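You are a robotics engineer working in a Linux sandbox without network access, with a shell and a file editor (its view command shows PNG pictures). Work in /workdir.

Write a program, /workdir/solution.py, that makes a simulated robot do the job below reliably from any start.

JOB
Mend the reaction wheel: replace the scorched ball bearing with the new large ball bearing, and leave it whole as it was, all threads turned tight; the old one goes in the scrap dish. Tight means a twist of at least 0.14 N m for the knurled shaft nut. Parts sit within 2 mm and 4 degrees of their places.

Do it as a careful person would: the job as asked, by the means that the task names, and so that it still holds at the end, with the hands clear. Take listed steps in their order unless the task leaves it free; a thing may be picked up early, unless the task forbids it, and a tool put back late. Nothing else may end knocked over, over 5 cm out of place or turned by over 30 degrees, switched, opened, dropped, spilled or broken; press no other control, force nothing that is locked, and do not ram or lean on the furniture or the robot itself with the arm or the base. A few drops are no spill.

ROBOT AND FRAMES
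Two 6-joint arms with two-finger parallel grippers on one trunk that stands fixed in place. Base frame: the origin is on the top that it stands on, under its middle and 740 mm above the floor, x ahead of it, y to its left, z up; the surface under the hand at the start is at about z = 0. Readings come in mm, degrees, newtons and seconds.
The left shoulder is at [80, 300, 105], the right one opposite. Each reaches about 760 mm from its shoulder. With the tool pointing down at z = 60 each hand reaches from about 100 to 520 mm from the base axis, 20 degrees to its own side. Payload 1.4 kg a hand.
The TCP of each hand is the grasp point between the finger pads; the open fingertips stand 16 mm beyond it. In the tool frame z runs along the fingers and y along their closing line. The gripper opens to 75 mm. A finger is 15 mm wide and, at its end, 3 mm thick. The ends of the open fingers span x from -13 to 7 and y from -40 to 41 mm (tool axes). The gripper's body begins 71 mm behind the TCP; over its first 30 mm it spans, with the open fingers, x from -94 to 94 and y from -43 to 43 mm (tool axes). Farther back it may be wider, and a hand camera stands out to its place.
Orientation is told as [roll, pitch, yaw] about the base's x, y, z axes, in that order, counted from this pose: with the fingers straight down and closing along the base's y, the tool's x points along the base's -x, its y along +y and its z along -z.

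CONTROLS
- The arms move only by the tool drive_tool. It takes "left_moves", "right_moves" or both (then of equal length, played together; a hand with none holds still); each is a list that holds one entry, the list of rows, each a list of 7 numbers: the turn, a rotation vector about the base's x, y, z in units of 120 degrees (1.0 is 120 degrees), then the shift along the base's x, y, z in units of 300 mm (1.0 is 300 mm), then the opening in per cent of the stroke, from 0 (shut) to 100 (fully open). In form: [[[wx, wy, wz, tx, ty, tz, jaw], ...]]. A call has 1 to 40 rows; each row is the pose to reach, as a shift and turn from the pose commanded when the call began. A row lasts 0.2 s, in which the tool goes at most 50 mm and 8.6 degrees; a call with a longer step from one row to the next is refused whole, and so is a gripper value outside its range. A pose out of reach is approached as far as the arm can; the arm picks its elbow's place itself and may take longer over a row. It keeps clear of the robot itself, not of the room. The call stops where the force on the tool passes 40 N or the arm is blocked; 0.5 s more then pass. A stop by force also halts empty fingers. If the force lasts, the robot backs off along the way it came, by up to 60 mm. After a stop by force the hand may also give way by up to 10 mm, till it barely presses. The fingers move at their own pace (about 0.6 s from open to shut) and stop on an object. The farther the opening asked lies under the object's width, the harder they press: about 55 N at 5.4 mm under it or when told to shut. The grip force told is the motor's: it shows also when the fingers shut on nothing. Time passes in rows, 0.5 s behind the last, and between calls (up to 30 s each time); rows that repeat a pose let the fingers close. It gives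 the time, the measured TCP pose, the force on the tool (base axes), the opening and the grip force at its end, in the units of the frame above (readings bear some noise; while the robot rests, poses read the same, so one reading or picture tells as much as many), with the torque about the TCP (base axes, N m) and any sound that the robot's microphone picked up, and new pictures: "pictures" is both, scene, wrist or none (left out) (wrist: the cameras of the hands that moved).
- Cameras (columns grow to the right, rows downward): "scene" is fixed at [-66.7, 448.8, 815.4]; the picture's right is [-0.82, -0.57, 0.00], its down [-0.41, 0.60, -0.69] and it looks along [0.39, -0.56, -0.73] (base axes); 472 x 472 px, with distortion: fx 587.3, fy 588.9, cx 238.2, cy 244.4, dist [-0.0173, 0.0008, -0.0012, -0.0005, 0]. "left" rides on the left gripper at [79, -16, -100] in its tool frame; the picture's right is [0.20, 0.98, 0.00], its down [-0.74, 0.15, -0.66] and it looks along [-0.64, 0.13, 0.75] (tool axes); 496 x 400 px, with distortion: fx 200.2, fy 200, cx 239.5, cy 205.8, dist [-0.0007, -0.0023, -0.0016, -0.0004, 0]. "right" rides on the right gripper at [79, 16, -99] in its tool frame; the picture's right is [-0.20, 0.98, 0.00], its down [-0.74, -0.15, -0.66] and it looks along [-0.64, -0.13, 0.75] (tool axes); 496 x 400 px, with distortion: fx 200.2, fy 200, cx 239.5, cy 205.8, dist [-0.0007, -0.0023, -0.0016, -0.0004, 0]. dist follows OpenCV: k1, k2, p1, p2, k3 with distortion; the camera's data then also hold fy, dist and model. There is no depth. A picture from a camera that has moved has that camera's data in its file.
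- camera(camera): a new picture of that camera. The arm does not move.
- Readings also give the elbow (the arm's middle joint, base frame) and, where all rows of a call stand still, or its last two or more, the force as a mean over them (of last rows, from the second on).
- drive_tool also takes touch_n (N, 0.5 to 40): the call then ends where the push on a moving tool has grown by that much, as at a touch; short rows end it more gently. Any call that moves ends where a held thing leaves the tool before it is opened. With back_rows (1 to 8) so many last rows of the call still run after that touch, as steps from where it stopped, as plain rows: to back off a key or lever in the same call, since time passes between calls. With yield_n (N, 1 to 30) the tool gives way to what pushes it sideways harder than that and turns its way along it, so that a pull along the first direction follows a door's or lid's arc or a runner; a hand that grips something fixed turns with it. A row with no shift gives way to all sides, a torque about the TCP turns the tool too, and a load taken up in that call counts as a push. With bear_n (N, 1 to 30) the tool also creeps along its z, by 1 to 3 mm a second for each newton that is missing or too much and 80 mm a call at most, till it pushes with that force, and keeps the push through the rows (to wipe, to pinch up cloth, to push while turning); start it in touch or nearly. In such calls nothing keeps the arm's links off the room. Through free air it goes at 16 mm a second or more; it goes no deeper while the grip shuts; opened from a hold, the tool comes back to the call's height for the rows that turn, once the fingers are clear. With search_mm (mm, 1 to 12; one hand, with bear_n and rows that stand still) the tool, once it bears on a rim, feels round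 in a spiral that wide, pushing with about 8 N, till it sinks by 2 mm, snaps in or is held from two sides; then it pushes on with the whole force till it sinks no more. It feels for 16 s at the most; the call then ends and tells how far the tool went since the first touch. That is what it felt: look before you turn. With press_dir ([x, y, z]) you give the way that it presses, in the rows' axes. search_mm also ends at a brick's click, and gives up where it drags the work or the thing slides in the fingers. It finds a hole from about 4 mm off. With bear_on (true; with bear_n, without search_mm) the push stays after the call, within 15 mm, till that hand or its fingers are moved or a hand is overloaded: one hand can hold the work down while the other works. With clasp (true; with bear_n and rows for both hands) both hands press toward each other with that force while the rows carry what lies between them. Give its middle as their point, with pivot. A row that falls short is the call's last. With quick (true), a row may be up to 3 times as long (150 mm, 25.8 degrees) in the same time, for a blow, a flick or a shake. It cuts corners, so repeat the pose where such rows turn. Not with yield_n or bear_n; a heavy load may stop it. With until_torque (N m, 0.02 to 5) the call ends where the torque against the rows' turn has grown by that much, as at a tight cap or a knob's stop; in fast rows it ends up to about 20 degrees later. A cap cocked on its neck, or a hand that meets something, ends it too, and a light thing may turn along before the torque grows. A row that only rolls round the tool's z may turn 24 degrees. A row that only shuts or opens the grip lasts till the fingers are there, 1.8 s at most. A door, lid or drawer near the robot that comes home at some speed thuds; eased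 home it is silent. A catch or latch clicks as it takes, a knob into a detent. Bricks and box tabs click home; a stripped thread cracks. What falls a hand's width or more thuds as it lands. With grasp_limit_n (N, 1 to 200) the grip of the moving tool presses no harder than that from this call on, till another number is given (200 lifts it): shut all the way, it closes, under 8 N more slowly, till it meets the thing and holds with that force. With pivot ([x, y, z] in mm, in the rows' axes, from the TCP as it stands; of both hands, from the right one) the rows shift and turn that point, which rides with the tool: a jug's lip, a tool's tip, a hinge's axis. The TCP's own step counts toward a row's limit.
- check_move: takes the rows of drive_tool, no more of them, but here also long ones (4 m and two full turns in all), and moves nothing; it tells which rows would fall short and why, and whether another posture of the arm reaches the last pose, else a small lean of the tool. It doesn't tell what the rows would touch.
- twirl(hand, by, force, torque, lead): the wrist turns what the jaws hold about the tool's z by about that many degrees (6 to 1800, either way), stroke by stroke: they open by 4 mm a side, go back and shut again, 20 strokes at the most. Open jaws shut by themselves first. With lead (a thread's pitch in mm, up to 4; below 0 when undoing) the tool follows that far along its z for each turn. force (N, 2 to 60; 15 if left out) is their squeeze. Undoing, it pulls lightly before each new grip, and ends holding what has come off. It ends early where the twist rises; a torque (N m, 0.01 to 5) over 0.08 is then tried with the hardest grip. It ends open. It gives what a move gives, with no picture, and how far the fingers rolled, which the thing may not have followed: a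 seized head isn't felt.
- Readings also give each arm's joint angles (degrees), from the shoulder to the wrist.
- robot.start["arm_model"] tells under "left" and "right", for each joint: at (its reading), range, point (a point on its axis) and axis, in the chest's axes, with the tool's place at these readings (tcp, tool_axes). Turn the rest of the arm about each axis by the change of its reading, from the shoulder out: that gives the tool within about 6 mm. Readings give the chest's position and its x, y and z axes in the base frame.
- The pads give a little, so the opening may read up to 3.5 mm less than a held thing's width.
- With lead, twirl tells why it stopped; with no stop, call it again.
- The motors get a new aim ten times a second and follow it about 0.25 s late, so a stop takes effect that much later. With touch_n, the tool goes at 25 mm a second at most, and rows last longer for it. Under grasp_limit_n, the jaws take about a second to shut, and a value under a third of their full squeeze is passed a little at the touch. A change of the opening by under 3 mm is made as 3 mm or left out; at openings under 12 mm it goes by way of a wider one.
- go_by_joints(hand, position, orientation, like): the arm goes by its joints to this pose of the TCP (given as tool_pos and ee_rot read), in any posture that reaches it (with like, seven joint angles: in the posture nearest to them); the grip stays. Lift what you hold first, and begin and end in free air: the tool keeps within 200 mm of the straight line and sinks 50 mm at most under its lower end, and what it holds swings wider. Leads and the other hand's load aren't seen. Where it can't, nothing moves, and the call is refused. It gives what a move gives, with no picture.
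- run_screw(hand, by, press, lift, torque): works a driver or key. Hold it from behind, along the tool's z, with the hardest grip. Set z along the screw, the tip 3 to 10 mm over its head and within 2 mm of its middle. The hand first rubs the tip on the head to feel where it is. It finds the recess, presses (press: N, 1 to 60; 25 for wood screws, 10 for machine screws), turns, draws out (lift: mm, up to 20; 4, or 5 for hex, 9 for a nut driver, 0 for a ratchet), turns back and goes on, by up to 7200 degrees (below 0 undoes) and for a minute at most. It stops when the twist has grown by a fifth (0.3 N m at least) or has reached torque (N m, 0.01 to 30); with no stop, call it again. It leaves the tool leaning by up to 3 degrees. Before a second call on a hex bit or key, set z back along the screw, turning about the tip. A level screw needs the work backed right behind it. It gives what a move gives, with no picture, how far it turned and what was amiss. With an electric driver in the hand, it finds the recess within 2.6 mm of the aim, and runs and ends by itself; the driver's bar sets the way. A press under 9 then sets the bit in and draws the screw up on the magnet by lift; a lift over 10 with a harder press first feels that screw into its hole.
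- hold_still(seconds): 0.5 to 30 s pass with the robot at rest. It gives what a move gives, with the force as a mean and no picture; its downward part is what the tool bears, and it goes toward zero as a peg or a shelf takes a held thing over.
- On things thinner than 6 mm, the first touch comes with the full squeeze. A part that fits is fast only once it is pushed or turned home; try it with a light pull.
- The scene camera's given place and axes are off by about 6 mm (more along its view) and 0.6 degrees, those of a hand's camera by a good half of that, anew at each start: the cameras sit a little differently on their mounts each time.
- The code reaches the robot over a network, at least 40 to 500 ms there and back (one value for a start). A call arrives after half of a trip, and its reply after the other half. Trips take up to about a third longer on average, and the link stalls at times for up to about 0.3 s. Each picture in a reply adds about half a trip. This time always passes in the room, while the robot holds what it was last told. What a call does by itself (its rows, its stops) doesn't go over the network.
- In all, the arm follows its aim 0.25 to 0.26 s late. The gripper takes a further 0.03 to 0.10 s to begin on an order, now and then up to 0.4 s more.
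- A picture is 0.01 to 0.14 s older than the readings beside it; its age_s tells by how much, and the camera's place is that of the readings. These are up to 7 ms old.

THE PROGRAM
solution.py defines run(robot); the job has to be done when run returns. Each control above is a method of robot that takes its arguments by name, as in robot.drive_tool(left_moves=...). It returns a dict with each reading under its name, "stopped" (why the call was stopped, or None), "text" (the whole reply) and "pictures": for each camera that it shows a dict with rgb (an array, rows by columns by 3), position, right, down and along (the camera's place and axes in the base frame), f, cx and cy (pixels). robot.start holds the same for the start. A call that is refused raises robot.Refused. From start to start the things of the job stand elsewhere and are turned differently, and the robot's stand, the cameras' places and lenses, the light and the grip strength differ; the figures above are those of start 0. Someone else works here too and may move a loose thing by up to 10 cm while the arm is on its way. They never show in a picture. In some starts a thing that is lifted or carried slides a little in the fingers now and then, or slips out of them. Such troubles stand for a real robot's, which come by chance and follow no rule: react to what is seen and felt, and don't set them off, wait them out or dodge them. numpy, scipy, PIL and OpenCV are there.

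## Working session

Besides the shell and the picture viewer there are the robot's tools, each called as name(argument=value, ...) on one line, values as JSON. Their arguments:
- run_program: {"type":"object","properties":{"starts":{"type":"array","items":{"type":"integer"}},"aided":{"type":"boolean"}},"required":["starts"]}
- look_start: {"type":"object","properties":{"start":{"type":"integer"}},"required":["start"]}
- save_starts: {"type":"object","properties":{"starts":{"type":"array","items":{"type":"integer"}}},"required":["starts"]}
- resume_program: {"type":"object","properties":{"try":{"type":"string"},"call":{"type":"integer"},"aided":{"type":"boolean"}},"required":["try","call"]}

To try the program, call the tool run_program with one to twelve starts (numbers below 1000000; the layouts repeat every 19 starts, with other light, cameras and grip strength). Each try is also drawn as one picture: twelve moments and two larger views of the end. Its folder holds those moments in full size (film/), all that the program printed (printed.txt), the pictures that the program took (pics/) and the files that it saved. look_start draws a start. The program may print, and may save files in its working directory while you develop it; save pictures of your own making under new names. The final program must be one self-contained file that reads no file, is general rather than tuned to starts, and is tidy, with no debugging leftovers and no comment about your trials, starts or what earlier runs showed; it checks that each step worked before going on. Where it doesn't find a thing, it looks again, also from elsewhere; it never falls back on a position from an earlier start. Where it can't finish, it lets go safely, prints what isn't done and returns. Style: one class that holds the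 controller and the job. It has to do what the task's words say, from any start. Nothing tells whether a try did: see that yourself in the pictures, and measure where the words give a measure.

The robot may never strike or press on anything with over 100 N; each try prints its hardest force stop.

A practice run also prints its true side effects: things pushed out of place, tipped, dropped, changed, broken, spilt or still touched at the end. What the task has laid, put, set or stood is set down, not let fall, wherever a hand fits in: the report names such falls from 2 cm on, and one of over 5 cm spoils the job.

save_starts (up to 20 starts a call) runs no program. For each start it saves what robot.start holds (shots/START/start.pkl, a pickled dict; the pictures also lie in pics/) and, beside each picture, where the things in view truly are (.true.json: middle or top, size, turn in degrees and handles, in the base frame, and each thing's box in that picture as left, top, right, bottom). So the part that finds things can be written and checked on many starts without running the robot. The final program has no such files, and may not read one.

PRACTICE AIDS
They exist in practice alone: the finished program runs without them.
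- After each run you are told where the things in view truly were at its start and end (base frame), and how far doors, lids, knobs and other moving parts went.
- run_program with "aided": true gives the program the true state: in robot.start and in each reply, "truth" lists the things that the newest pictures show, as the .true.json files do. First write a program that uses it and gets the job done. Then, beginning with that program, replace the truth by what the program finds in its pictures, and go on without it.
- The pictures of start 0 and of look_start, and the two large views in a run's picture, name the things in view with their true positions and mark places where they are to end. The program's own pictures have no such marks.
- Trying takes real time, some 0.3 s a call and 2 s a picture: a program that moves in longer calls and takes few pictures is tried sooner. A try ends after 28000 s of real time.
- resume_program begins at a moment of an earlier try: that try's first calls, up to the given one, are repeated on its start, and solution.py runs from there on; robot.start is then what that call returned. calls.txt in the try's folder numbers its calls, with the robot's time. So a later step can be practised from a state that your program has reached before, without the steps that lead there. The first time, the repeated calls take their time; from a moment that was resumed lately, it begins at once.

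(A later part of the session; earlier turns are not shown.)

run_program(starts=[0,2,12,18], aided=true)

```text
start 0: the program ran to its end; ended at 196 s after 76 calls; force stops 6, the hardest at 47 N; side effects: rw nut is still touched; picture: runs/016_start0/film.png
truly, at the start (base frame, mm): large ball bearing middle [182.0, -40.0, 5.0], turned 69.0 degrees; wheel cover middle [270.0, 80.0, 61.0], turned -90.0 degrees; scrap dish inside top [320.0, -210.0, 4.0], turned -90.0 degrees; scrap dish middle [320.0, -210.0, 11.0], turned -90.0 degrees; leaflet middle [584.0, -38.0, 133.0], turned -91.0 degrees
truly, at the end (base frame, mm): large ball bearing middle [182.0, -40.0, 5.0], turned 69.0 degrees; flywheel middle [270.0, 80.0, 41.0], turned -90.0 degrees; small ball bearing middle [270.0, 80.0, 59.0], turned -90.0 degrees; knurled shaft nut middle [283.0, 201.0, 75.0], turned -131.0 degrees; wheel cover middle [311.0, 226.0, 43.0], turned -54.0 degrees; scrap dish inside top [320.0, -210.0, 4.0], turned -90.0 degrees; metal wrist band middle [197.0, -720.0, 30.0], turned -90.0 degrees; scrap dish middle [320.0, -210.0, 11.0], turned -90.0 degrees; leaflet middle [584.0, -38.0, 133.0], turned -91.0 degrees; wrist band tester test button middle [347.0, -835.0, 83.0], slid to -0.0 (shut 0.0, open 5.0); metal wrist band middle [197.0, -862.0, 30.0], turned -60.0 degrees
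truly, parts that move: wrist band tester test button slides from 0 (shut) to 5 (open) mm: -0 at the start, -0 to -0 on the way, -0 at the end
 large bal [-88 -120] z0 tilt0 | wheel cov [41 146] z0 tilt0 | scrap dis [50 -290] z0 tilt0 | flywheel [0 0] z27 tilt0 | small bal [0 0] z54 tilt0 | knurled s [17 120] z74 tilt6
   !! 75 stopped in row 4 (left hand): the force on the tool passed its limit at 43 N (the readings are from after the stop); the commanded pose is now the measured one ['stops so far: 6, the hardest at 47 N', 'stopped in row 4 (left hand): the force on the tool passed its limit at 43 N (the readings are from after the stop); the commanded pose is now the measured one']
   !! 76 None ['stops so far: 6, the hardest at 47 N']
Traceback (most recent call last):
  File "/workdir/dev/dbg.py", line 72, in run
    if extra is None or not getattr(extra,'only',0): m.work(); m.stage=m.last_stage
                                                     ~~~~~~^^
  File "solution.py", line 1273, in work
    step()
    ~~~~^^
  File "/workdir/dev/dbg.py", line 62, in g
    s.stage=i; s.check(name); fn()
                              ~~^^
  File "solution.py", line 1269, in <lambda>
    (text, lambda a=action, n=name: self.persist(a, n)) for text, action, name in plan]
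                                    ~~~~~~~~~~~~^^^^^^
  File "solution.py", line 1252, in persist
    return action(name)
  File "solution.py", line 1110, in park
    self.set_down()
    ~~~~~~~~~~~~~^^
  File "solution.py", line 977, in set_down
    self.travel(spot + UP * 16, self.held.pose)
    ~~~~~~~~~~~^^^^^^^^^^^^^^^^^^^^^^^^^^^^^^^^
  File "solution.py", line 786, in travel
    self.go(*self.route(foot, grip, yaw), pictures='wrist')
    ~~~~~~~^^^^^^^^^^^^^^^^^^^^^^^^^^^^^^^^^^^^^^^^^^^^^^^^
  File "/workdir/dev/dbg.py", line 28, in go
    r=W.go(s,*goals,**k); o=s.now
  File "solution.py", line 350, in go
    done = self.drive(aims, **options)
  File "solution.py", line 293, in drive
    raise RuntimeError('a move was cut short: %s' % trouble)
RuntimeError: a move was cut short: stopped in row 4 (left hand): the force on the tool passed its limit at 43 N (the readings are from after the stop); the commanded pose is now the measured one
== failed: checkpoint 76 t=196 bias [-0.06 -0.21 0.02 -0.12 0.09 -0.21] lag [0.47 0.62 0.58 0.30 0.25 0.58] err [0.0 0.2 -0.0 2.4 1.0 0.7] jig [262.3 80.4 0.4] {'dish': '[54 -288]', 'new bearing': '[-85 -117]'}
   TRUTH large bal [-88 -120] z0 tilt0 | wheel cov [41 146] z0 tilt0 | scrap dis [50 -290] z0 tilt0 | flywheel [0 0] z27 tilt0 | small bal [0 0] z54 tilt0 | knurled s [13 121] z68 tilt2

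start 2: the program ran to its end; ended at 569 s after 278 calls; force stops 0; side effects: none; picture: runs/016_start2/film.png
truly, at the start (base frame, mm): large ball bearing middle [137.0, -141.0, 5.0], turned -111.0 degrees; wheel cover middle [220.0, 30.0, 61.0], turned -90.0 degrees; scrap dish inside top [270.0, -260.0, 4.0], turned -90.0 degrees; scrap dish middle [270.0, -260.0, 11.0], turned -90.0 degrees; leaflet middle [510.0, -56.0, 133.0], turned -74.0 degrees
truly, at the end (base frame, mm): wheel cover middle [220.0, 30.0, 61.0], turned -90.0 degrees; scorched ball bearing middle [265.0, -249.0, 9.0], turned -101.0 degrees; scrap dish inside top [261.0, -247.0, 4.0], turned -89.0 degrees; scrap dish middle [261.0, -247.0, 11.0], turned -89.0 degrees; leaflet middle [510.0, -56.0, 133.0], turned -74.0 degrees; metal wrist band middle [147.0, -770.0, 30.0], turned -90.0 degrees; wrist band tester test button middle [297.0, -885.0, 83.0], slid to -0.0 (shut 0.0, open 5.0)
truly, parts that move: wrist band tester test button slides from 0 (shut) to 5 (open) mm: -0 at the start, -0 to -0 on the way, -0 at the end
54 tilt0 | knurled s [0 0] z65 tilt0 | scorched  [45 -279] z4 tilt0
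 263 t547 go [-1.4 2.3 133.5] miss [0.2 -0.6 -1.7 0.2 0.3 0.1] F [1.2 -2.5 0.1] Tz 0.03 w 45.6 
     reg True [0.10 0.22 -0.16 0.05 -0.08 -0.04]
 264 t549 go [-1.4 2.3 108.0] miss [0.5 1.0 0.8 0.0 -0.2 0.0] F [0.4 0.2 0.9] Tz -0.06 w 45.6 
     reg True [0.15 -0.18 0.55 -0.18 0.09 0.15]
 265 t550 go [-1.4 2.3 108.0] miss [0.1 -1.2 2.2 -0.3 -0.0 0.0] F [-0.6 0.1 0.3] Tz 0.03 w 45.6 
     reg True [0.45 0.29 -0.21 0.05 -0.13 -0.08]
 266 t551 go [-1.4 2.3 108.0] miss [-0.5 0.4 -2.1 0.2 0.1 -0.1] F [-0.6 0.4 -1.1] Tz -0.01 w 45.6 
     reg True [-0.47 -0.24 0.03 -0.08 0.06 0.10]
 267 t552 go [-1.4 2.3 108.0] miss [0.1 0.8 0.5 0.4 0.2 0.2] F [1.4 -2.2 1.6] Tz 0.02 w 45.6 
     reg True [0.48 0.16 -0.19 0.02 -0.08 -0.17]
 268 jaw 0 -> 28.5 56.9 moved [-0.1 0.3 -0.6 0.2 0.1 -0.1]
 269 t555 go [-1.2 2.0 103.1] miss [-0.0 0.0 -3.6 0.1 0.1 0.5] F [0.8 -0.6 3.8] Tz -0.18 w 28.5 {'push': -0.0}
 270 t557 go [-1.2 2.0 103.1] miss [-0.0 0.0 -3.1 0.0 0.0 0.5] F [1.5 -1.8 11.9] Tz -0.05 w 28.5 {'push': -8.4}
 271 t558 go [-1.2 2.0 103.1] miss [0.0 -0.0 -2.6 0.0 0.0 0.5] F [0.2 0.3 18.9] Tz -0.13 w 28.5 {'push': -14.8}
 272 t559 go [-1.2 2.0 103.1] miss [0.0 -0.1 -2.3 0.2 0.1 0.5] F [-1.2 0.4 20.8] Tz -0.08 w 28.5 {'push': -21.200000000000003}
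 273 t560 go [-1.2 2.0 103.1] miss [0.8 -1.2 1.9 -0.6 -0.4 0.5] F [-1.0 1.2 26.3] Tz -0.10 w 28.5 {'push': -27.6}
 274 t562 go [-1.2 2.0 103.1] miss [0.8 -1.2 -0.9 0.0 0.0 0.5] F [-0.1 -0.9 25.1] Tz -0.08 w 28.5 {'push': -27.6}
 275 t563 go [-1.2 2.0 103.1] miss [1.0 -1.5 2.7 -0.7 -0.5 0.4] F [-3.2 3.1 29.2] Tz -0.14 w 28.5 {'push': -34.0}
 276 t566 go [-1.2 2.0 100.4] miss [-0.1 0.1 -6.3 0.6 0.4 0.1] F [-0.3 -1.2 0.9] Tz -0.13 w 28.5 
 277 jaw 42 -> 41.5 0.1 moved [0.0 -0.0 0.0 -0.0 -0.0 -0.0]
 278 t568 go [-1.4 2.3 131.0] miss [0.0 0.0 -1.2 0.1 0.1 0.0] F [-0.9 1.3 -0.2] Tz -0.03 w 45.6 
     reg True [-0.78 -0.45 0.14 -0.11 0.23 0.17]
     fit cover 59 0.64 at [0.14 -0.01 18.15] tilt [-0.8 0.4] moved [0.1 -0.0 1.3 -0.4 -0.8] sd [0.10 0.11 0.18 0.13 0.12]
     shaft height cover 1.05
== end: checkpoint 278 t=568 bias [0.07 0.03 -0.17 0.02 0.03 -0.05] lag [0.33 0.63 0.39 0.21 0.51 0.52] err [-0.5 0.6 -0.6 -2.3 -0.9 2.0] jig [233.6 27.2 0.3] {'dish': '[53 -312]'}
   TRUTH large bal [0 0] z26 tilt0 | wheel cov [0 0] z18 tilt0 | scrap dis [41 -277] z0 tilt0 | flywheel [0 0] z27 tilt0 | small bal [0 0] z54 tilt0 | knurled s [0 0] z65 tilt0 | scorched  [45 -279] z4 tilt0

start 12: the program ran to its end; ended at 428 s after 208 calls; force stops 0; side effects: none; picture: runs/016_start12/film.png
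truly, at the start (base frame, mm): large ball bearing middle [78.0, -52.0, 5.0], turned -161.0 degrees; wheel cover middle [220.0, 130.0, 61.0], turned -90.0 degrees; scrap dish inside top [270.0, -160.0, 4.0], turned -90.0 degrees; scrap dish middle [270.0, -160.0, 11.0], turned -90.0 degrees; leaflet middle [489.0, 147.0, 133.0], turned -82.0 degrees
truly, at the end (base frame, mm): wheel cover middle [220.0, 130.0, 61.0], turned -90.0 degrees; scorched ball bearing middle [273.0, -158.0, 9.0], turned -108.0 degrees; scrap dish inside top [269.0, -160.0, 4.0], turned -90.0 degrees; metal wrist band middle [147.0, -670.0, 30.0], turned -90.0 degrees; leaflet middle [489.0, 147.0, 133.0], turned -82.0 degrees; scrap dish middle [269.0, -160.0, 11.0], turned -90.0 degrees; wrist band tester test button middle [297.0, -785.0, 83.0], slid to -0.0 (shut 0.0, open 5.0); metal wrist band middle [147.0, -812.0, 30.0], turned -60.0 degrees
truly, parts that move: wrist band tester test button slides from 0 (shut) to 5 (open) mm: -0 at the start, -0 to -0 on the way, -0 at the end
4 0.13 0.11]
 196 t414 go [-0.6 0.4 115.3] miss [0.7 0.8 0.6 -0.2 0.1 0.1] F [-2.5 0.1 -3.3] Tz -0.01 w 28.9 
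     reg True [0.04 -0.87 -0.75 -0.24 -0.05 -0.22]
     fit cover 50 0.58 at [-0.42 -1.76 26.42] tilt [-0.2 0.1] moved [-0.0 -0.0 -0.2 -0.1 0.0] sd [0.12 0.10 0.15 0.12 0.12]
 197 t415 go [-0.6 0.3 115.5] miss [-2.2 0.4 0.5 0.4 0.4 -0.3] F [0.0 -0.5 -2.7] Tz 0.00 w 28.9 
     reg True [-0.16 0.13 0.15 0.00 -0.01 -0.04]
     fit cover 48 0.56 at [2.78 -0.95 27.56] tilt [-0.6 0.6] moved [0.2 -0.2 -0.1 -0.2 -0.2] sd [0.12 0.10 0.14 0.13 0.13]
 198 t416 go [-0.4 0.2 115.6] miss [-0.7 0.5 -2.2 0.3 0.1 -0.1] F [-1.6 2.5 -3.6] Tz 0.04 w 28.9 
     reg True [0.32 -0.02 0.25 -0.04 -0.04 0.04]
     fit cover 46 0.53 at [0.98 -0.82 30.70] tilt [0.0 0.1] moved [-0.2 0.2 0.3 0.2 0.1] sd [0.12 0.10 0.15 0.12 0.12]
 199 t417 go [-0.5 0.3 104.3] miss [-1.0 0.9 -4.2 0.3 0.1 -0.1] F [1.9 -1.2 4.8] Tz -0.02 w 28.9 {'push': -0.0}
 200 t418 go [-0.5 0.3 104.3] miss [-0.9 0.9 -4.2 0.3 0.1 -0.1] F [0.6 -1.2 5.6] Tz 0.01 w 28.9 {'push': -0.0}
 201 t419 go [-0.5 0.3 104.5] miss [-1.0 0.6 -2.7 0.2 0.2 -0.1] F [1.4 -1.0 11.2] Tz 0.00 w 28.9 {'push': -8.4}
   !! 202 None ['heard: snap']
 202 t420 go [-0.5 0.3 104.3] miss [-0.2 -0.4 -1.6 0.1 0.1 -0.1] F [-0.5 -1.1 17.0] Tz -0.04 w 28.9 {'push': -14.8}
 203 t421 go [-0.5 0.3 104.3] miss [-0.4 -0.4 -1.1 0.1 0.2 -0.1] F [0.1 -1.0 24.2] Tz 0.08 w 28.9 {'push': -21.200000000000003}
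 204 t422 go [-0.5 0.3 104.3] miss [0.9 -1.3 1.2 -0.4 -0.2 0.0] F [-0.7 0.1 28.4] Tz 0.05 w 28.9 {'push': -27.6}
 205 t423 go [-0.5 0.3 104.3] miss [-0.6 0.3 1.3 -0.3 -0.1 0.0] F [-1.4 1.0 27.9] Tz -0.02 w 28.9 {'push': -34.0}
 206 t426 go [-0.5 0.3 103.1] miss [0.4 -0.4 -4.0 0.4 0.3 0.0] F [0.9 -3.0 1.8] Tz -0.02 w 28.9 
 207 jaw 42 -> 41.9 0.0 moved [-0.4 0.0 -0.5 -0.1 0.1 0.0]
 208 t428 go [-1.1 1.2 130.4] miss [-2.1 0.6 -1.7 -0.0 0.4 -0.1] F [-0.8 0.1 -2.1] Tz 0.01 w 45.8 
     reg True [-0.77 0.64 -0.22 0.24 0.13 0.02]
     fit cover 62 0.66 at [0.24 -0.12 18.37] tilt [-0.4 0.3] moved [0.2 -0.1 0.8 -0.3 -0.4] sd [0.12 0.10 0.18 0.12 0.12]
     shaft height cover 0.81
== end: checkpoint 208 t=428 bias [-0.02 -0.11 0.32 -0.26 0.14 -0.04] lag [0.42 0.65 0.52 0.36 0.36 0.47] err [0.3 0.4 -0.3 1.2 1.5 0.2] jig [217.1 130.5 0.2] {'dish': '[49 -294]'}
   TRUTH large bal [0 0] z26 tilt0 | wheel cov [0 0] z18 tilt0 | scrap dis [49 -290] z0 tilt0 | flywheel [0 0] z27 tilt0 | small bal [0 0] z54 tilt0 | knurled s [0 0] z65 tilt0 | scorched  [53 -288] z4 tilt0

start 18: the program ran to its end; ended at 21 s after 7 calls; force stops 0; side effects: none; picture: runs/016_start18/film.png
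truly, at the start (base frame, mm): large ball bearing middle [126.0, 196.0, 5.0], turned -130.0 degrees; wheel cover middle [270.0, 180.0, 61.0], turned -90.0 degrees; scrap dish inside top [276.0, -7.0, 4.0], turned 2.0 degrees; leaflet middle [512.0, 130.0, 133.0], turned -78.0 degrees; scrap dish middle [276.0, -7.0, 11.0], turned 2.0 degrees
truly, at the end (base frame, mm): large ball bearing middle [126.0, 196.0, 5.0], turned -130.0 degrees; wheel cover middle [270.0, 180.0, 61.0], turned -90.0 degrees; scrap dish inside top [276.0, -7.0, 4.0], turned 2.0 degrees; metal wrist band middle [197.0, -620.0, 30.0], turned -90.0 degrees; scrap dish middle [276.0, -7.0, 11.0], turned 2.0 degrees; wrist band tester test button middle [347.0, -735.0, 83.0], slid to -0.0 (shut 0.0, open 5.0); metal wrist band middle [197.0, -762.0, 30.0], turned -60.0 degrees; leaflet middle [512.0, 130.0, 133.0], turned -78.0 degrees
truly, parts that move: wrist band tester test button slides from 0 (shut) to 5 (open) mm: -0 at the start, -0 to -0 on the way, -0 at the end

 4 t11 go [237.4 197.5 200.0] miss [-0.4 3.4 0.2 0.5 -0.6 0.3] F [0.1 1.4 0.4] Tz -0.01 w 75.0 {'jaw': 75}
 5 t12 go [177.5 132.1 200.0] miss [-0.3 -3.1 -1.0 0.2 0.1 -0.2] F [1.1 0.2 0.1] Tz -0.04 w 75.0 {'jaw': 75}
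 6 t14 go [95.5 98.1 200.0] miss [1.3 2.7 2.1 -0.1 0.0 0.2] F [0.3 -0.4 0.4] Tz -0.04 w 75.0 {'jaw': 75}
     reg True [-13.83 -1.62 5.56 0.19 -3.76 -0.97]
     reg True [0.74 4.87 -1.90 -0.15 -0.42 -0.01]
     reg True [0.66 2.40 1.08 -0.40 -0.27 -0.30]
     reg False 
     reg True [-1.48 0.39 -1.73 0.40 -0.25 -0.19]
     reg True [-0.31 2.48 0.69 0.18 0.13 0.29]
     dish None
     dish None
     dish None
     dish (106, np.float64(0.96), '[6.8 -185.4 -2.9]', 4)
     dish (103, np.float64(0.94), '[6.2 -185.6 -1.0]', 4)
     dish (99, np.float64(0.9), '[5.6 -188.0 -0.2]', 4)
     fit new bearing 7 0.12 at [201.74 60.12 0.70] tilt [-0.0 -0.0] moved [8.7 -10.4 0.7 0.0 -0.0] sd [2.45 0.58 1.96 0.30 0.30]
     fit new bearing 5 0.08 at [208.33 89.01 1.16] tilt [-0.0 -0.0] moved [11.3 -7.7 1.2 0.0 -0.0] sd [2.64 0.64 1.86 0.30 0.30]
 7 t21 go [-188.1 -96.6 203.3] miss [0.2 0.6 -0.6 0.1 -0.0 -0.1] F [0.4 1.3 -0.9] Tz -0.03 w 75.0 
Traceback (most recent call last):
  File "/workdir/dev/dbg.py", line 72, in run
    if extra is None or not getattr(extra,'only',0): m.work(); m.stage=m.last_stage
                                                     ~~~~~~^^
  File "solution.py", line 1273, in work
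    step()
    ~~~~^^
  File "/workdir/dev/dbg.py", line 62, in g
    s.stage=i; s.check(name); fn()
                              ~~^^
  File "solution.py", line 866, in survey
    self.search(name)
    ~~~~~~~~~~~^^^^^^
  File "solution.py", line 895, in search
    view = self.overlook(*stand)
  File "solution.py", line 839, in overlook
    self.go(pose(self.around(direction, distance, 200), axes), jaw=None if self.held else 75,
    ~~~~~~~^^^^^^^^^^^^^^^^^^^^^^^^^^^^^^^^^^^^^^^^^^^^^^^^^^^^^^^^^^^^^^^^^^^^^^^^^^^^^^^^^^
  File "/workdir/dev/dbg.py", line 28, in go
    r=W.go(s,*goals,**k); o=s.now
  File "solution.py", line 321, in go
    raise RuntimeError('a place is out of reach')
RuntimeError: a place is out of reach
== failed: checkpoint 7 t=21 bias [-0.14 0.06 -0.17 0.01 0.24 -0.12] lag [0.51 0.35 0.36 0.25 0.33 0.57] err [-0.5 -0.0 -1.1 -2.7 1.5 -0.3] jig [287.9 184.7 1.7] {'dish': '[7 -185]'}
   TRUTH large bal [-144 16] z0 tilt0 | wheel cov [0 0] z18 tilt0 | scrap dis [6 -187] z0 tilt0
```

```bash
cd /workdir; ls; ls dev; wc -l dev/p*.py; cat dev/p0_head.py dev/p1_arm.py
```

```text
dev
pics
runs
shots
solution.py
start0
__pycache__
bak1
build.py
dbg.py
ed.py
job.py
mk.py
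mont.py
off.py
old
p0_head.py
p1_arm.py
p2_eye.py
p3_hand.py
p4_job.py
p5_back.py
p9_main.py
plot.py
  163 dev/p0_head.py
  197 dev/p1_arm.py
  345 dev/p2_eye.py
  118 dev/p3_hand.py
  199 dev/p4_job.py
  208 dev/p5_back.py
   47 dev/p9_main.py
   14 dev/plot.py
 1291 total
"""Mend the reaction wheel: swap its scorched ball bearing for the new one.

Lengths are in mm, angles in degrees, forces in N. A pose is a 4 x 4 matrix in the base frame, and
a twist is a shift and a rotation vector about the pose's own origin, both along the base's axes.
"""
from types import SimpleNamespace

import cv2
import numpy as np
from scipy import ndimage
from scipy.spatial.transform import Rotation

UP = np.array([0.0, 0.0, 1.0])
DOWN = np.diag([-1.0, 1.0, -1.0])

# Joints: spring rate in N mm per degree, the lag that friction causes, the gears' play each way.
STIFFNESS = np.array([1400.0, 1400.0, 1400.0, 175.0, 175.0, 87.0])
FRICTION = np.array([0.45, 0.7, 0.6, 0.3, 0.5, 0.65])
BACKLASH = np.array([0.15, 0, 0, 0, 0.1, 0.15])

# Hand, in tool axes. A finger's y counts outward from its pad.
FINGER_EDGE = np.array([[-32.9, 0, -20], [-6.06, 0, 16], [7, 0, 16], [7, 2.72, 16],
                        [7, 7.5, -11.2], [7, 23.7, -50]])
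FINGER_SECTIONS = [(16, -6.1, 2.8), (-11.2, -26.4, 7.5), (-60, -63, 28)]  # z, least x, thickness
BODY = [(-94, 5), (-45, 45), (-190, -66)]
CAMERA_BODY = [(55, 105), (-38, 38), (-135, -76)]
PAD_MIDDLE = np.array([-1.0, 0.0, 10.0])

# Weights on linear red, green and blue that bring a colour out.
LIGHT = np.array([1, 1, 1], np.float32) / 3
WARM = np.array([1, 0, -1], np.float32)
BLUE = -WARM
NOT_RED = np.array([-0.4, 0.7, 0.7], np.float32)


def warm_hue(low, high, least):
    """A test for colours between red (0) and yellow (1) that are at least that strong."""
    return lambda r, g, b: ((r - b > least) & (r > 1.8 * b)
                            & (g - b > low * (r - b)) & (g - b < high * (r - b)))


def is_blue(r, g, b):
    return (b - r > 0.04) & (b > 1.7 * r)


def is_grey(r, g, b):
    return (np.abs(r - b) < 0.2 * g) & (g > 0.05) & (g < 0.42)


# profile: (height, radius) from the foot up; top: the whole height; seat: the foot's height in the
# wheel; gates: heights over the seat at which it is centred on its way down; width: the diameter
# that is gripped; toe: the fingertips' height over the foot in a grip.
# rings: (height, radius, side) of round edges, side being 1 where the channel rises outward by at
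# least step; slope: how steeply the face falls away at them.
PARTS = {
    'cover': SimpleNamespace(
        profile=[(0, 56.5), (34, 56.5), (68, 30), (86, 15)], top=86, seat=18, gates=(68, 10),
        width=30, toe=70.5, weight=2.0, colour=is_blue, channel=BLUE, step=0.012, slope=1.4,
        rings=[(68.3, 30, 1), (34.2, 56.45, -1)]),
    'nut': SimpleNamespace(
        profile=[(0, 14), (14, 14)], top=14, seat=65, gates=(13.5,),
        width=28, toe=2.5, weight=0.5, colour=is_grey, channel=LIGHT, step=0.02, slope=0,
        rings=[(14, 4.4, 1), (14, 14, 1)]),
    'small bearing': SimpleNamespace(
        profile=[(0, 14), (10, 14)], top=10, seat=54, gates=(26, 12),
        width=28, toe=3, weight=0.3, colour=is_blue, channel=BLUE, step=0.02, slope=0,
        rings=[(10.3, 8.6, 1), (10.3, 11.2, -1)]),
    'flywheel': SimpleNamespace(
        profile=[(0, 47), (14.5, 47), (37, 14)], top=37, seat=27, gates=(53,),
        width=43, toe=14, weight=3.7, colour=warm_hue(0.35, 0.7, 0.05), channel=WARM, step=0.03,
        slope=0, rings=[(14.5, 38, 1), (14.5, 46.95, -1)]),
    'old bearing': SimpleNamespace(
        profile=[(0, 16), (10, 16)], top=10, seat=26, gates=(),
        width=32, toe=1, weight=0.4, colour=warm_hue(0.15, 0.45, 0.015), channel=WARM, step=0.004,
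        slope=0, rings=[(10.3, 8.4, -1), (10.3, 12.7, 1)]),
    'new bearing': SimpleNamespace(
        profile=[(0, 16), (10, 16)], top=10, seat=26, gates=(54, 40),
        width=32, toe=1, weight=0.4, colour=warm_hue(0.09, 0.35, 0.25), channel=WARM, step=0.12,
        slope=0, rings=[(10.3, 8.9, 1), (10.3, 12.87, -1)]),
}
DISH = SimpleNamespace(spans=[(-55, 55), (-40, 40), (0, 22)], top=22, floor=4,
                       colour=warm_hue(-0.15, 0.08, 0.07))
PLATE = np.array([[75.0, -80], [75, 80], [-75, 80], [-75, -80]])
LABEL = np.array([[-61.5, -60], [-72.3, -60], [-72.3, 60], [-61.5, 60]])
PLATE_TOP = 8.0
TRAY = [(8, 57), (24, 57), (36, 16), (76, 5)]
SHAFT_TIP = 75.0
PITCH = 1.25
NUT_LOOSE = 7.0  # the nut's height over its seat where the thread begins
TIGHT = 0.25  # N m at which a stroke ends; 0.14 is asked for
STROKE = 110.0  # the hand rolls this far each way to turn the nut
WIDE_REACHES = (12, 8, 5, 3, 2, 1.5)  # pixels searched for edges while the arm's errors are unknown


def turn(vector):
    return cv2.Rodrigues(np.radians(np.asarray(vector, float)))[0]


def pose(position, rotation=np.eye(3)):
    result = np.eye(4)
    result[:3, :3], result[:3, 3] = rotation, position
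    return result


def carry(frame, points):
    return np.asarray(points, float) @ frame[:3, :3].T + frame[:3, 3]


def nudge(frame, twist):
    return pose(frame[:3, 3] + twist[:3], turn(twist[3:]) @ frame[:3, :3])


def gap(goal, frame):
    """The twist that takes frame to goal."""
    spin = Rotation.from_matrix(goal[:3, :3] @ frame[:3, :3].T).as_rotvec(degrees=True)
    return np.r_[goal[:3, 3] - frame[:3, 3], spin]


def unit(vectors):
    return vectors / (np.linalg.norm(vectors, axis=-1, keepdims=True) + 1e-12)


def circle(height, radius, count=64):
    angles = np.arange(count) * 2 * np.pi / count
    return np.c_[radius * np.cos(angles), radius * np.sin(angles), np.full(count, float(height))]


def solid(profile):
    return np.vstack([circle(height, radius) for height, radius in profile])


def box(spans):
    return np.array(np.meshgrid(*spans), float).reshape(3, -1).T


def ring(height, radius, side):
    """Points round a level edge, each with the edge's direction."""
    points = circle(height, radius, int(20 + radius))
    return np.c_[points, side * unit(np.cross(UP, points))]


def silhouette(points, eye):
    """Points along the outline of a convex body as the eye sees it, each with its direction."""
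    ahead = unit(points.mean(axis=0) - eye)
    right = unit(np.cross(ahead, [0.3, 0.2, 1.0]))
    local = (points - eye) @ np.c_[right, np.cross(ahead, right), ahead]
    flat = (local[:, :2] / local[:, 2:]).astype(np.float32)
    hull, edges = points[cv2.convexHull(flat, clockwise=True, returnPoints=False)[:, 0]], []
    for start, end in zip(hull, np.roll(hull, -1, axis=0)):
        count = int(np.linalg.norm(end - start) / 4) + 1
        shares = (np.arange(count)[:, None] + 0.5) / count
        edges.append(np.c_[start + shares * (end - start),
                           np.tile(unit(end - start), (count, 1))])
    return np.vstack(edges)


def stroke(start, end, count):
    """Points along a straight edge, each with the edge's direction."""
    start, end = np.asarray(start, float), np.asarray(end, float)
    points = start + np.linspace(0.1, 0.9, count)[:, None] * (end - start)
    return np.c_[points, np.tile(unit(end - start), (count, 1))]


class WheelMender:
    """One arm does the job. Its camera tells where the hand and the parts truly are."""

    def __init__(self, robot):
        self.robot = robot
        self.now = dict(robot.start)
        self.model = robot.start['arm_model']
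        self.hand = 'left'
        self.held = None
        self.lost_at = None
        self.places = {}
        self.stack = dict.fromkeys(['old bearing', 'flywheel', 'small bearing', 'nut', 'cover'], 0.0)
        self.learn_arm()

    # ---------------------------------------------------------------- the arm's model

    def learn_arm(self):
        model = self.model[self.hand]
        chest = pose(self.now['chest position'], np.transpose(self.now['chest axes']))
        self.moving = np.linalg.norm(model['axis'], axis=1) > 0.5
        self.home = np.array(model['at'])[self.moving]
        self.limits = np.array(model['range'])[self.moving] + [2.5, -2.5]
        self.points = carry(chest, model['point'])[self.moving]
        self.axes = unit(np.array(model['axis'])[self.moving] @ chest[:3, :3].T)
        tool_axes = Rotation.from_matrix(np.transpose(model['tool_axes'])).as_matrix()
        self.tool_home = chest @ pose(model['tcp'], tool_axes)
        self.column = self.points[0, :2]
        self.aim = self.read_pose(self.hand)
        self.jaw = self.now[self.hand + '_width']
        self.bias, self.lag = np.zeros(6), FRICTION.copy()
        self.force = np.zeros(3)
        # Unknowns: joint zeros, the hand's twist on its flange, a local rest, the jig's x, y, yaw.
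        self.error = np.zeros(21)
        self.doubt = np.diag(np.square([1, 1, 1, 2.5, 2.5, 2.5] + [0.7] * 3 + [0.4] * 3
                                       + [1] * 3 + [0.3] * 3 + [40, 40, 10]))
        self.mount = None
        self.q = np.array(self.now[self.hand + '_joint angles'])[self.moving]
        self.read_joints()
        self.q_seen = self.q

    def read_pose(self, hand):
        spin = Rotation.from_euler('xyz', self.now[hand + '_ee_rot'], degrees=True).as_matrix()
        return pose(self.now[hand + '_tool_pos'], spin @ DOWN)

    def read_joints(self):
        """The links' angles: the motors' (from the tool's finer reading) less the gears' play."""
        rough = np.array(self.now[self.hand + '_joint angles'])[self.moving]
        motors = self.solve(self.read_pose(self.hand), rough, self.chain)[0]
        self.q = np.clip(self.q, motors - BACKLASH, motors + BACKLASH)
        self.width = self.now[self.hand + '_width']

    def chain(self, q):
        """The tool's pose as the motors tell it, and its twist per degree of each joint."""
        frame, points, axes = np.eye(4), [], []
        for axis, point, angle in zip(self.axes, self.points, q - self.home):
            points.append(carry(frame, point))
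            axes.append(frame[:3, :3] @ axis)
            spin = turn(axis * angle)
            frame = frame @ pose(point - spin @ point, spin)
        tool = frame @ self.tool_home
        return tool, np.c_[np.radians(np.cross(axes, tool[:3, 3] - points)), axes].T

    def true_chain(self, q):
        tool, jacobian = self.chain(q + self.error[:6])
        mount = self.error[6:12].reshape(2, 3) @ tool[:3, :3].T
        return nudge(tool, mount.ravel() + self.error[12:18]), jacobian

    @property
    def tool(self):
        return self.true_chain(self.q)[0]

    @property
    def jig(self):
        return pose([*self.error[18:20], 0], turn(UP * self.error[20]))

    def solve(self, goal, q, chain=None):
        """Joint angles for a pose, and whether the arm can take them."""
        weight = np.array([1, 1, 1, 3.5, 3.5, 3.5])
        for _ in range(30):
            tool, jacobian = (chain or self.true_chain)(q)
            miss = gap(goal, tool) * weight
            if np.abs(miss).max() < 0.01:
                return q, bool(np.all((q > self.limits[:, 0]) & (q < self.limits[:, 1])))
            slope = jacobian * weight[:, None]
            step = np.linalg.solve(slope.T @ slope + 0.003 * np.eye(6), slope.T @ miss)
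            q = q + step * min(1, 25 / np.abs(step).max())
        return q, False

    def bearing_of(self, point):
        """The direction of a point as seen from the arm's column."""
        return np.degrees(np.arctan2(point[1] - self.column[1], point[0] - self.column[0]))

    def around(self, direction, distance, height):
        return np.r_[self.column, height] + turn(UP * direction)[:, 0] * distance

    def joints_for(self, goal):
        """Joint angles for a pose with the elbow up, or None if it is out of reach."""
        direction = self.bearing_of(goal[:3, 3])
        heading = turn(-UP * direction) @ goal[:3, 1]
        seed = np.array([self.home[0] + direction * self.axes[0, 2], 20, 95, 65, 90, 0])
        seed[5] = np.degrees(np.arctan2(-heading[0], heading[1]))
        q, good = self.solve(goal, seed)
        return q if good else None

    # ---------------------------------------------------------------- moving

    def call(self, control, **arguments):
        reply = getattr(self.robot, control)(**arguments)
        self.now.update({'pictures': {}, 'stopped': None, **reply})
        self.read_joints()
        return reply

    def drive(self, aims, **options):
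        """Send commanded poses as rows; tell whether they ran out before a stop on torque."""
        while aims:
            batch, aims = aims[:40], aims[40:]
            twists = [gap(aim, self.aim) for aim in batch]
            rows = [[*(t[3:] / 120), *(t[:3] / 300), min(self.jaw / 0.75, 100.0)] for t in twists]
            extra = dict(options, pictures='none') if aims else options
            reply = self.call('drive_tool', **{self.hand + '_moves': [np.array(rows).tolist()]},
                              **extra)
            trouble = reply['stopped'] or next((key for key in reply if 'out of reach' in key), None)
            self.aim = self.read_pose(self.hand) if trouble else batch[-1]
            if self.held and trouble:
                self.call('hold_still', seconds=0.5)
            if self.held and self.width < PARTS[self.held.name].width - 6:
                name, self.lost_at, self.held = self.held.name, self.load_foot(), None
                raise RuntimeError('the %s slipped out of the fingers' % name)
            if trouble and 'until_torque' not in options:
                raise RuntimeError('a move was cut short: %s' % trouble)
            if trouble:
                return False
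        return True

    def between(self, start, end, share):
        """Joint angles part way along a path that swings evenly round the arm's column."""
        q = start + share * (end - start)
        ends = [self.true_chain(angles)[0][:3, 3] for angles in (start, end)]
        polar = np.array([[self.bearing_of(p), np.linalg.norm(p[:2] - self.column), p[2]]
                          for p in ends])
        goal = pose(self.around(*(polar[0] + share * (polar[1] - polar[0]))),
                    self.true_chain(q)[0][:3, :3])
        exact, good = self.solve(goal, q)
        return exact if good else q

    def go(self, *goals, jaw=None, push=0.0, speed=200.0, spin=35.0, free=True, **options):
        """Take the hand through true poses, bearing what it holds and pushing upward by push.

        The command leads each joint by its friction and by what its spring gives under the load.
        After a move through free air, what is still missing corrects that lead.
        """
        path, lifts = [self.q], [self.force]
        force = UP * (push + (PARTS[self.held.name].weight if self.held else 0))
        for goal in goals:
            start, end = path[-1], self.solve(goal, path[-1])
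            end = end[0] if end[1] else self.joints_for(goal)
            if end is None:
                raise RuntimeError('a place is out of reach')
            twist = gap(goal, self.true_chain(start)[0])
            swing = max(np.linalg.norm(twist[3:]), abs(end[5] - start[5]))
            seconds = 1.6 * max(np.linalg.norm(twist[:3]) / speed, swing / spin,
                                np.linalg.norm(force - lifts[-1]) / 30)
            count = max(int(np.ceil(seconds / 0.2)), 1)
            shares = (1 - np.cos(np.pi * np.arange(1, count + 1) / count)) / 2
            path += [self.between(start, end, share) for share in shares]
            lifts += [lifts[-1] + share * (force - lifts[-1]) for share in shares]

        def give(q, lift):
            return np.degrees(self.chain(q)[1][:3].T @ lift) / STIFFNESS

        lead = self.solve(self.aim, self.q, self.chain)[0] - self.q - give(self.q, self.force)
        side = np.clip((lead - self.bias) / self.lag, -1, 1)
        aims = []
        if jaw is not None and jaw != self.jaw:
            self.jaw, aims = jaw, [self.aim]
        for before, q, lift in zip(path, path[1:], lifts[1:]):
            side = np.clip(side + (q - before) / 0.05, -1, 1)
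            angles = q + self.bias + side * self.lag + give(q, lift)
            aim = self.chain(np.clip(angles, *(self.limits + [-2, 2]).T))[0]
            last = aims[-1] if aims else self.aim
            twist = gap(aim, last)
            longest = 3 if options.get('quick') else 1
            count = int(max(np.linalg.norm(twist[:3]) / 48, np.linalg.norm(twist[3:]) / 8.3)
                        / longest) + 1
            aims += [nudge(last, twist * k / count) for k in range(1, count + 1)]
        self.force, self.q = force, path[max(len(path) - 4, 0)]
        done = self.drive(aims, **options)
        if done and free:
            miss = np.clip(path[-1] - self.q, -0.6, 0.6) * (np.abs(side) > 0.99)
            self.bias += 0.45 * miss
            self.lag = np.clip(self.lag + 0.25 * side * miss, FRICTION / 2, FRICTION * 2)
        return done

    def set_jaw(self, width, **options):
        self.jaw = width
        return self.drive([self.aim], **options)
```

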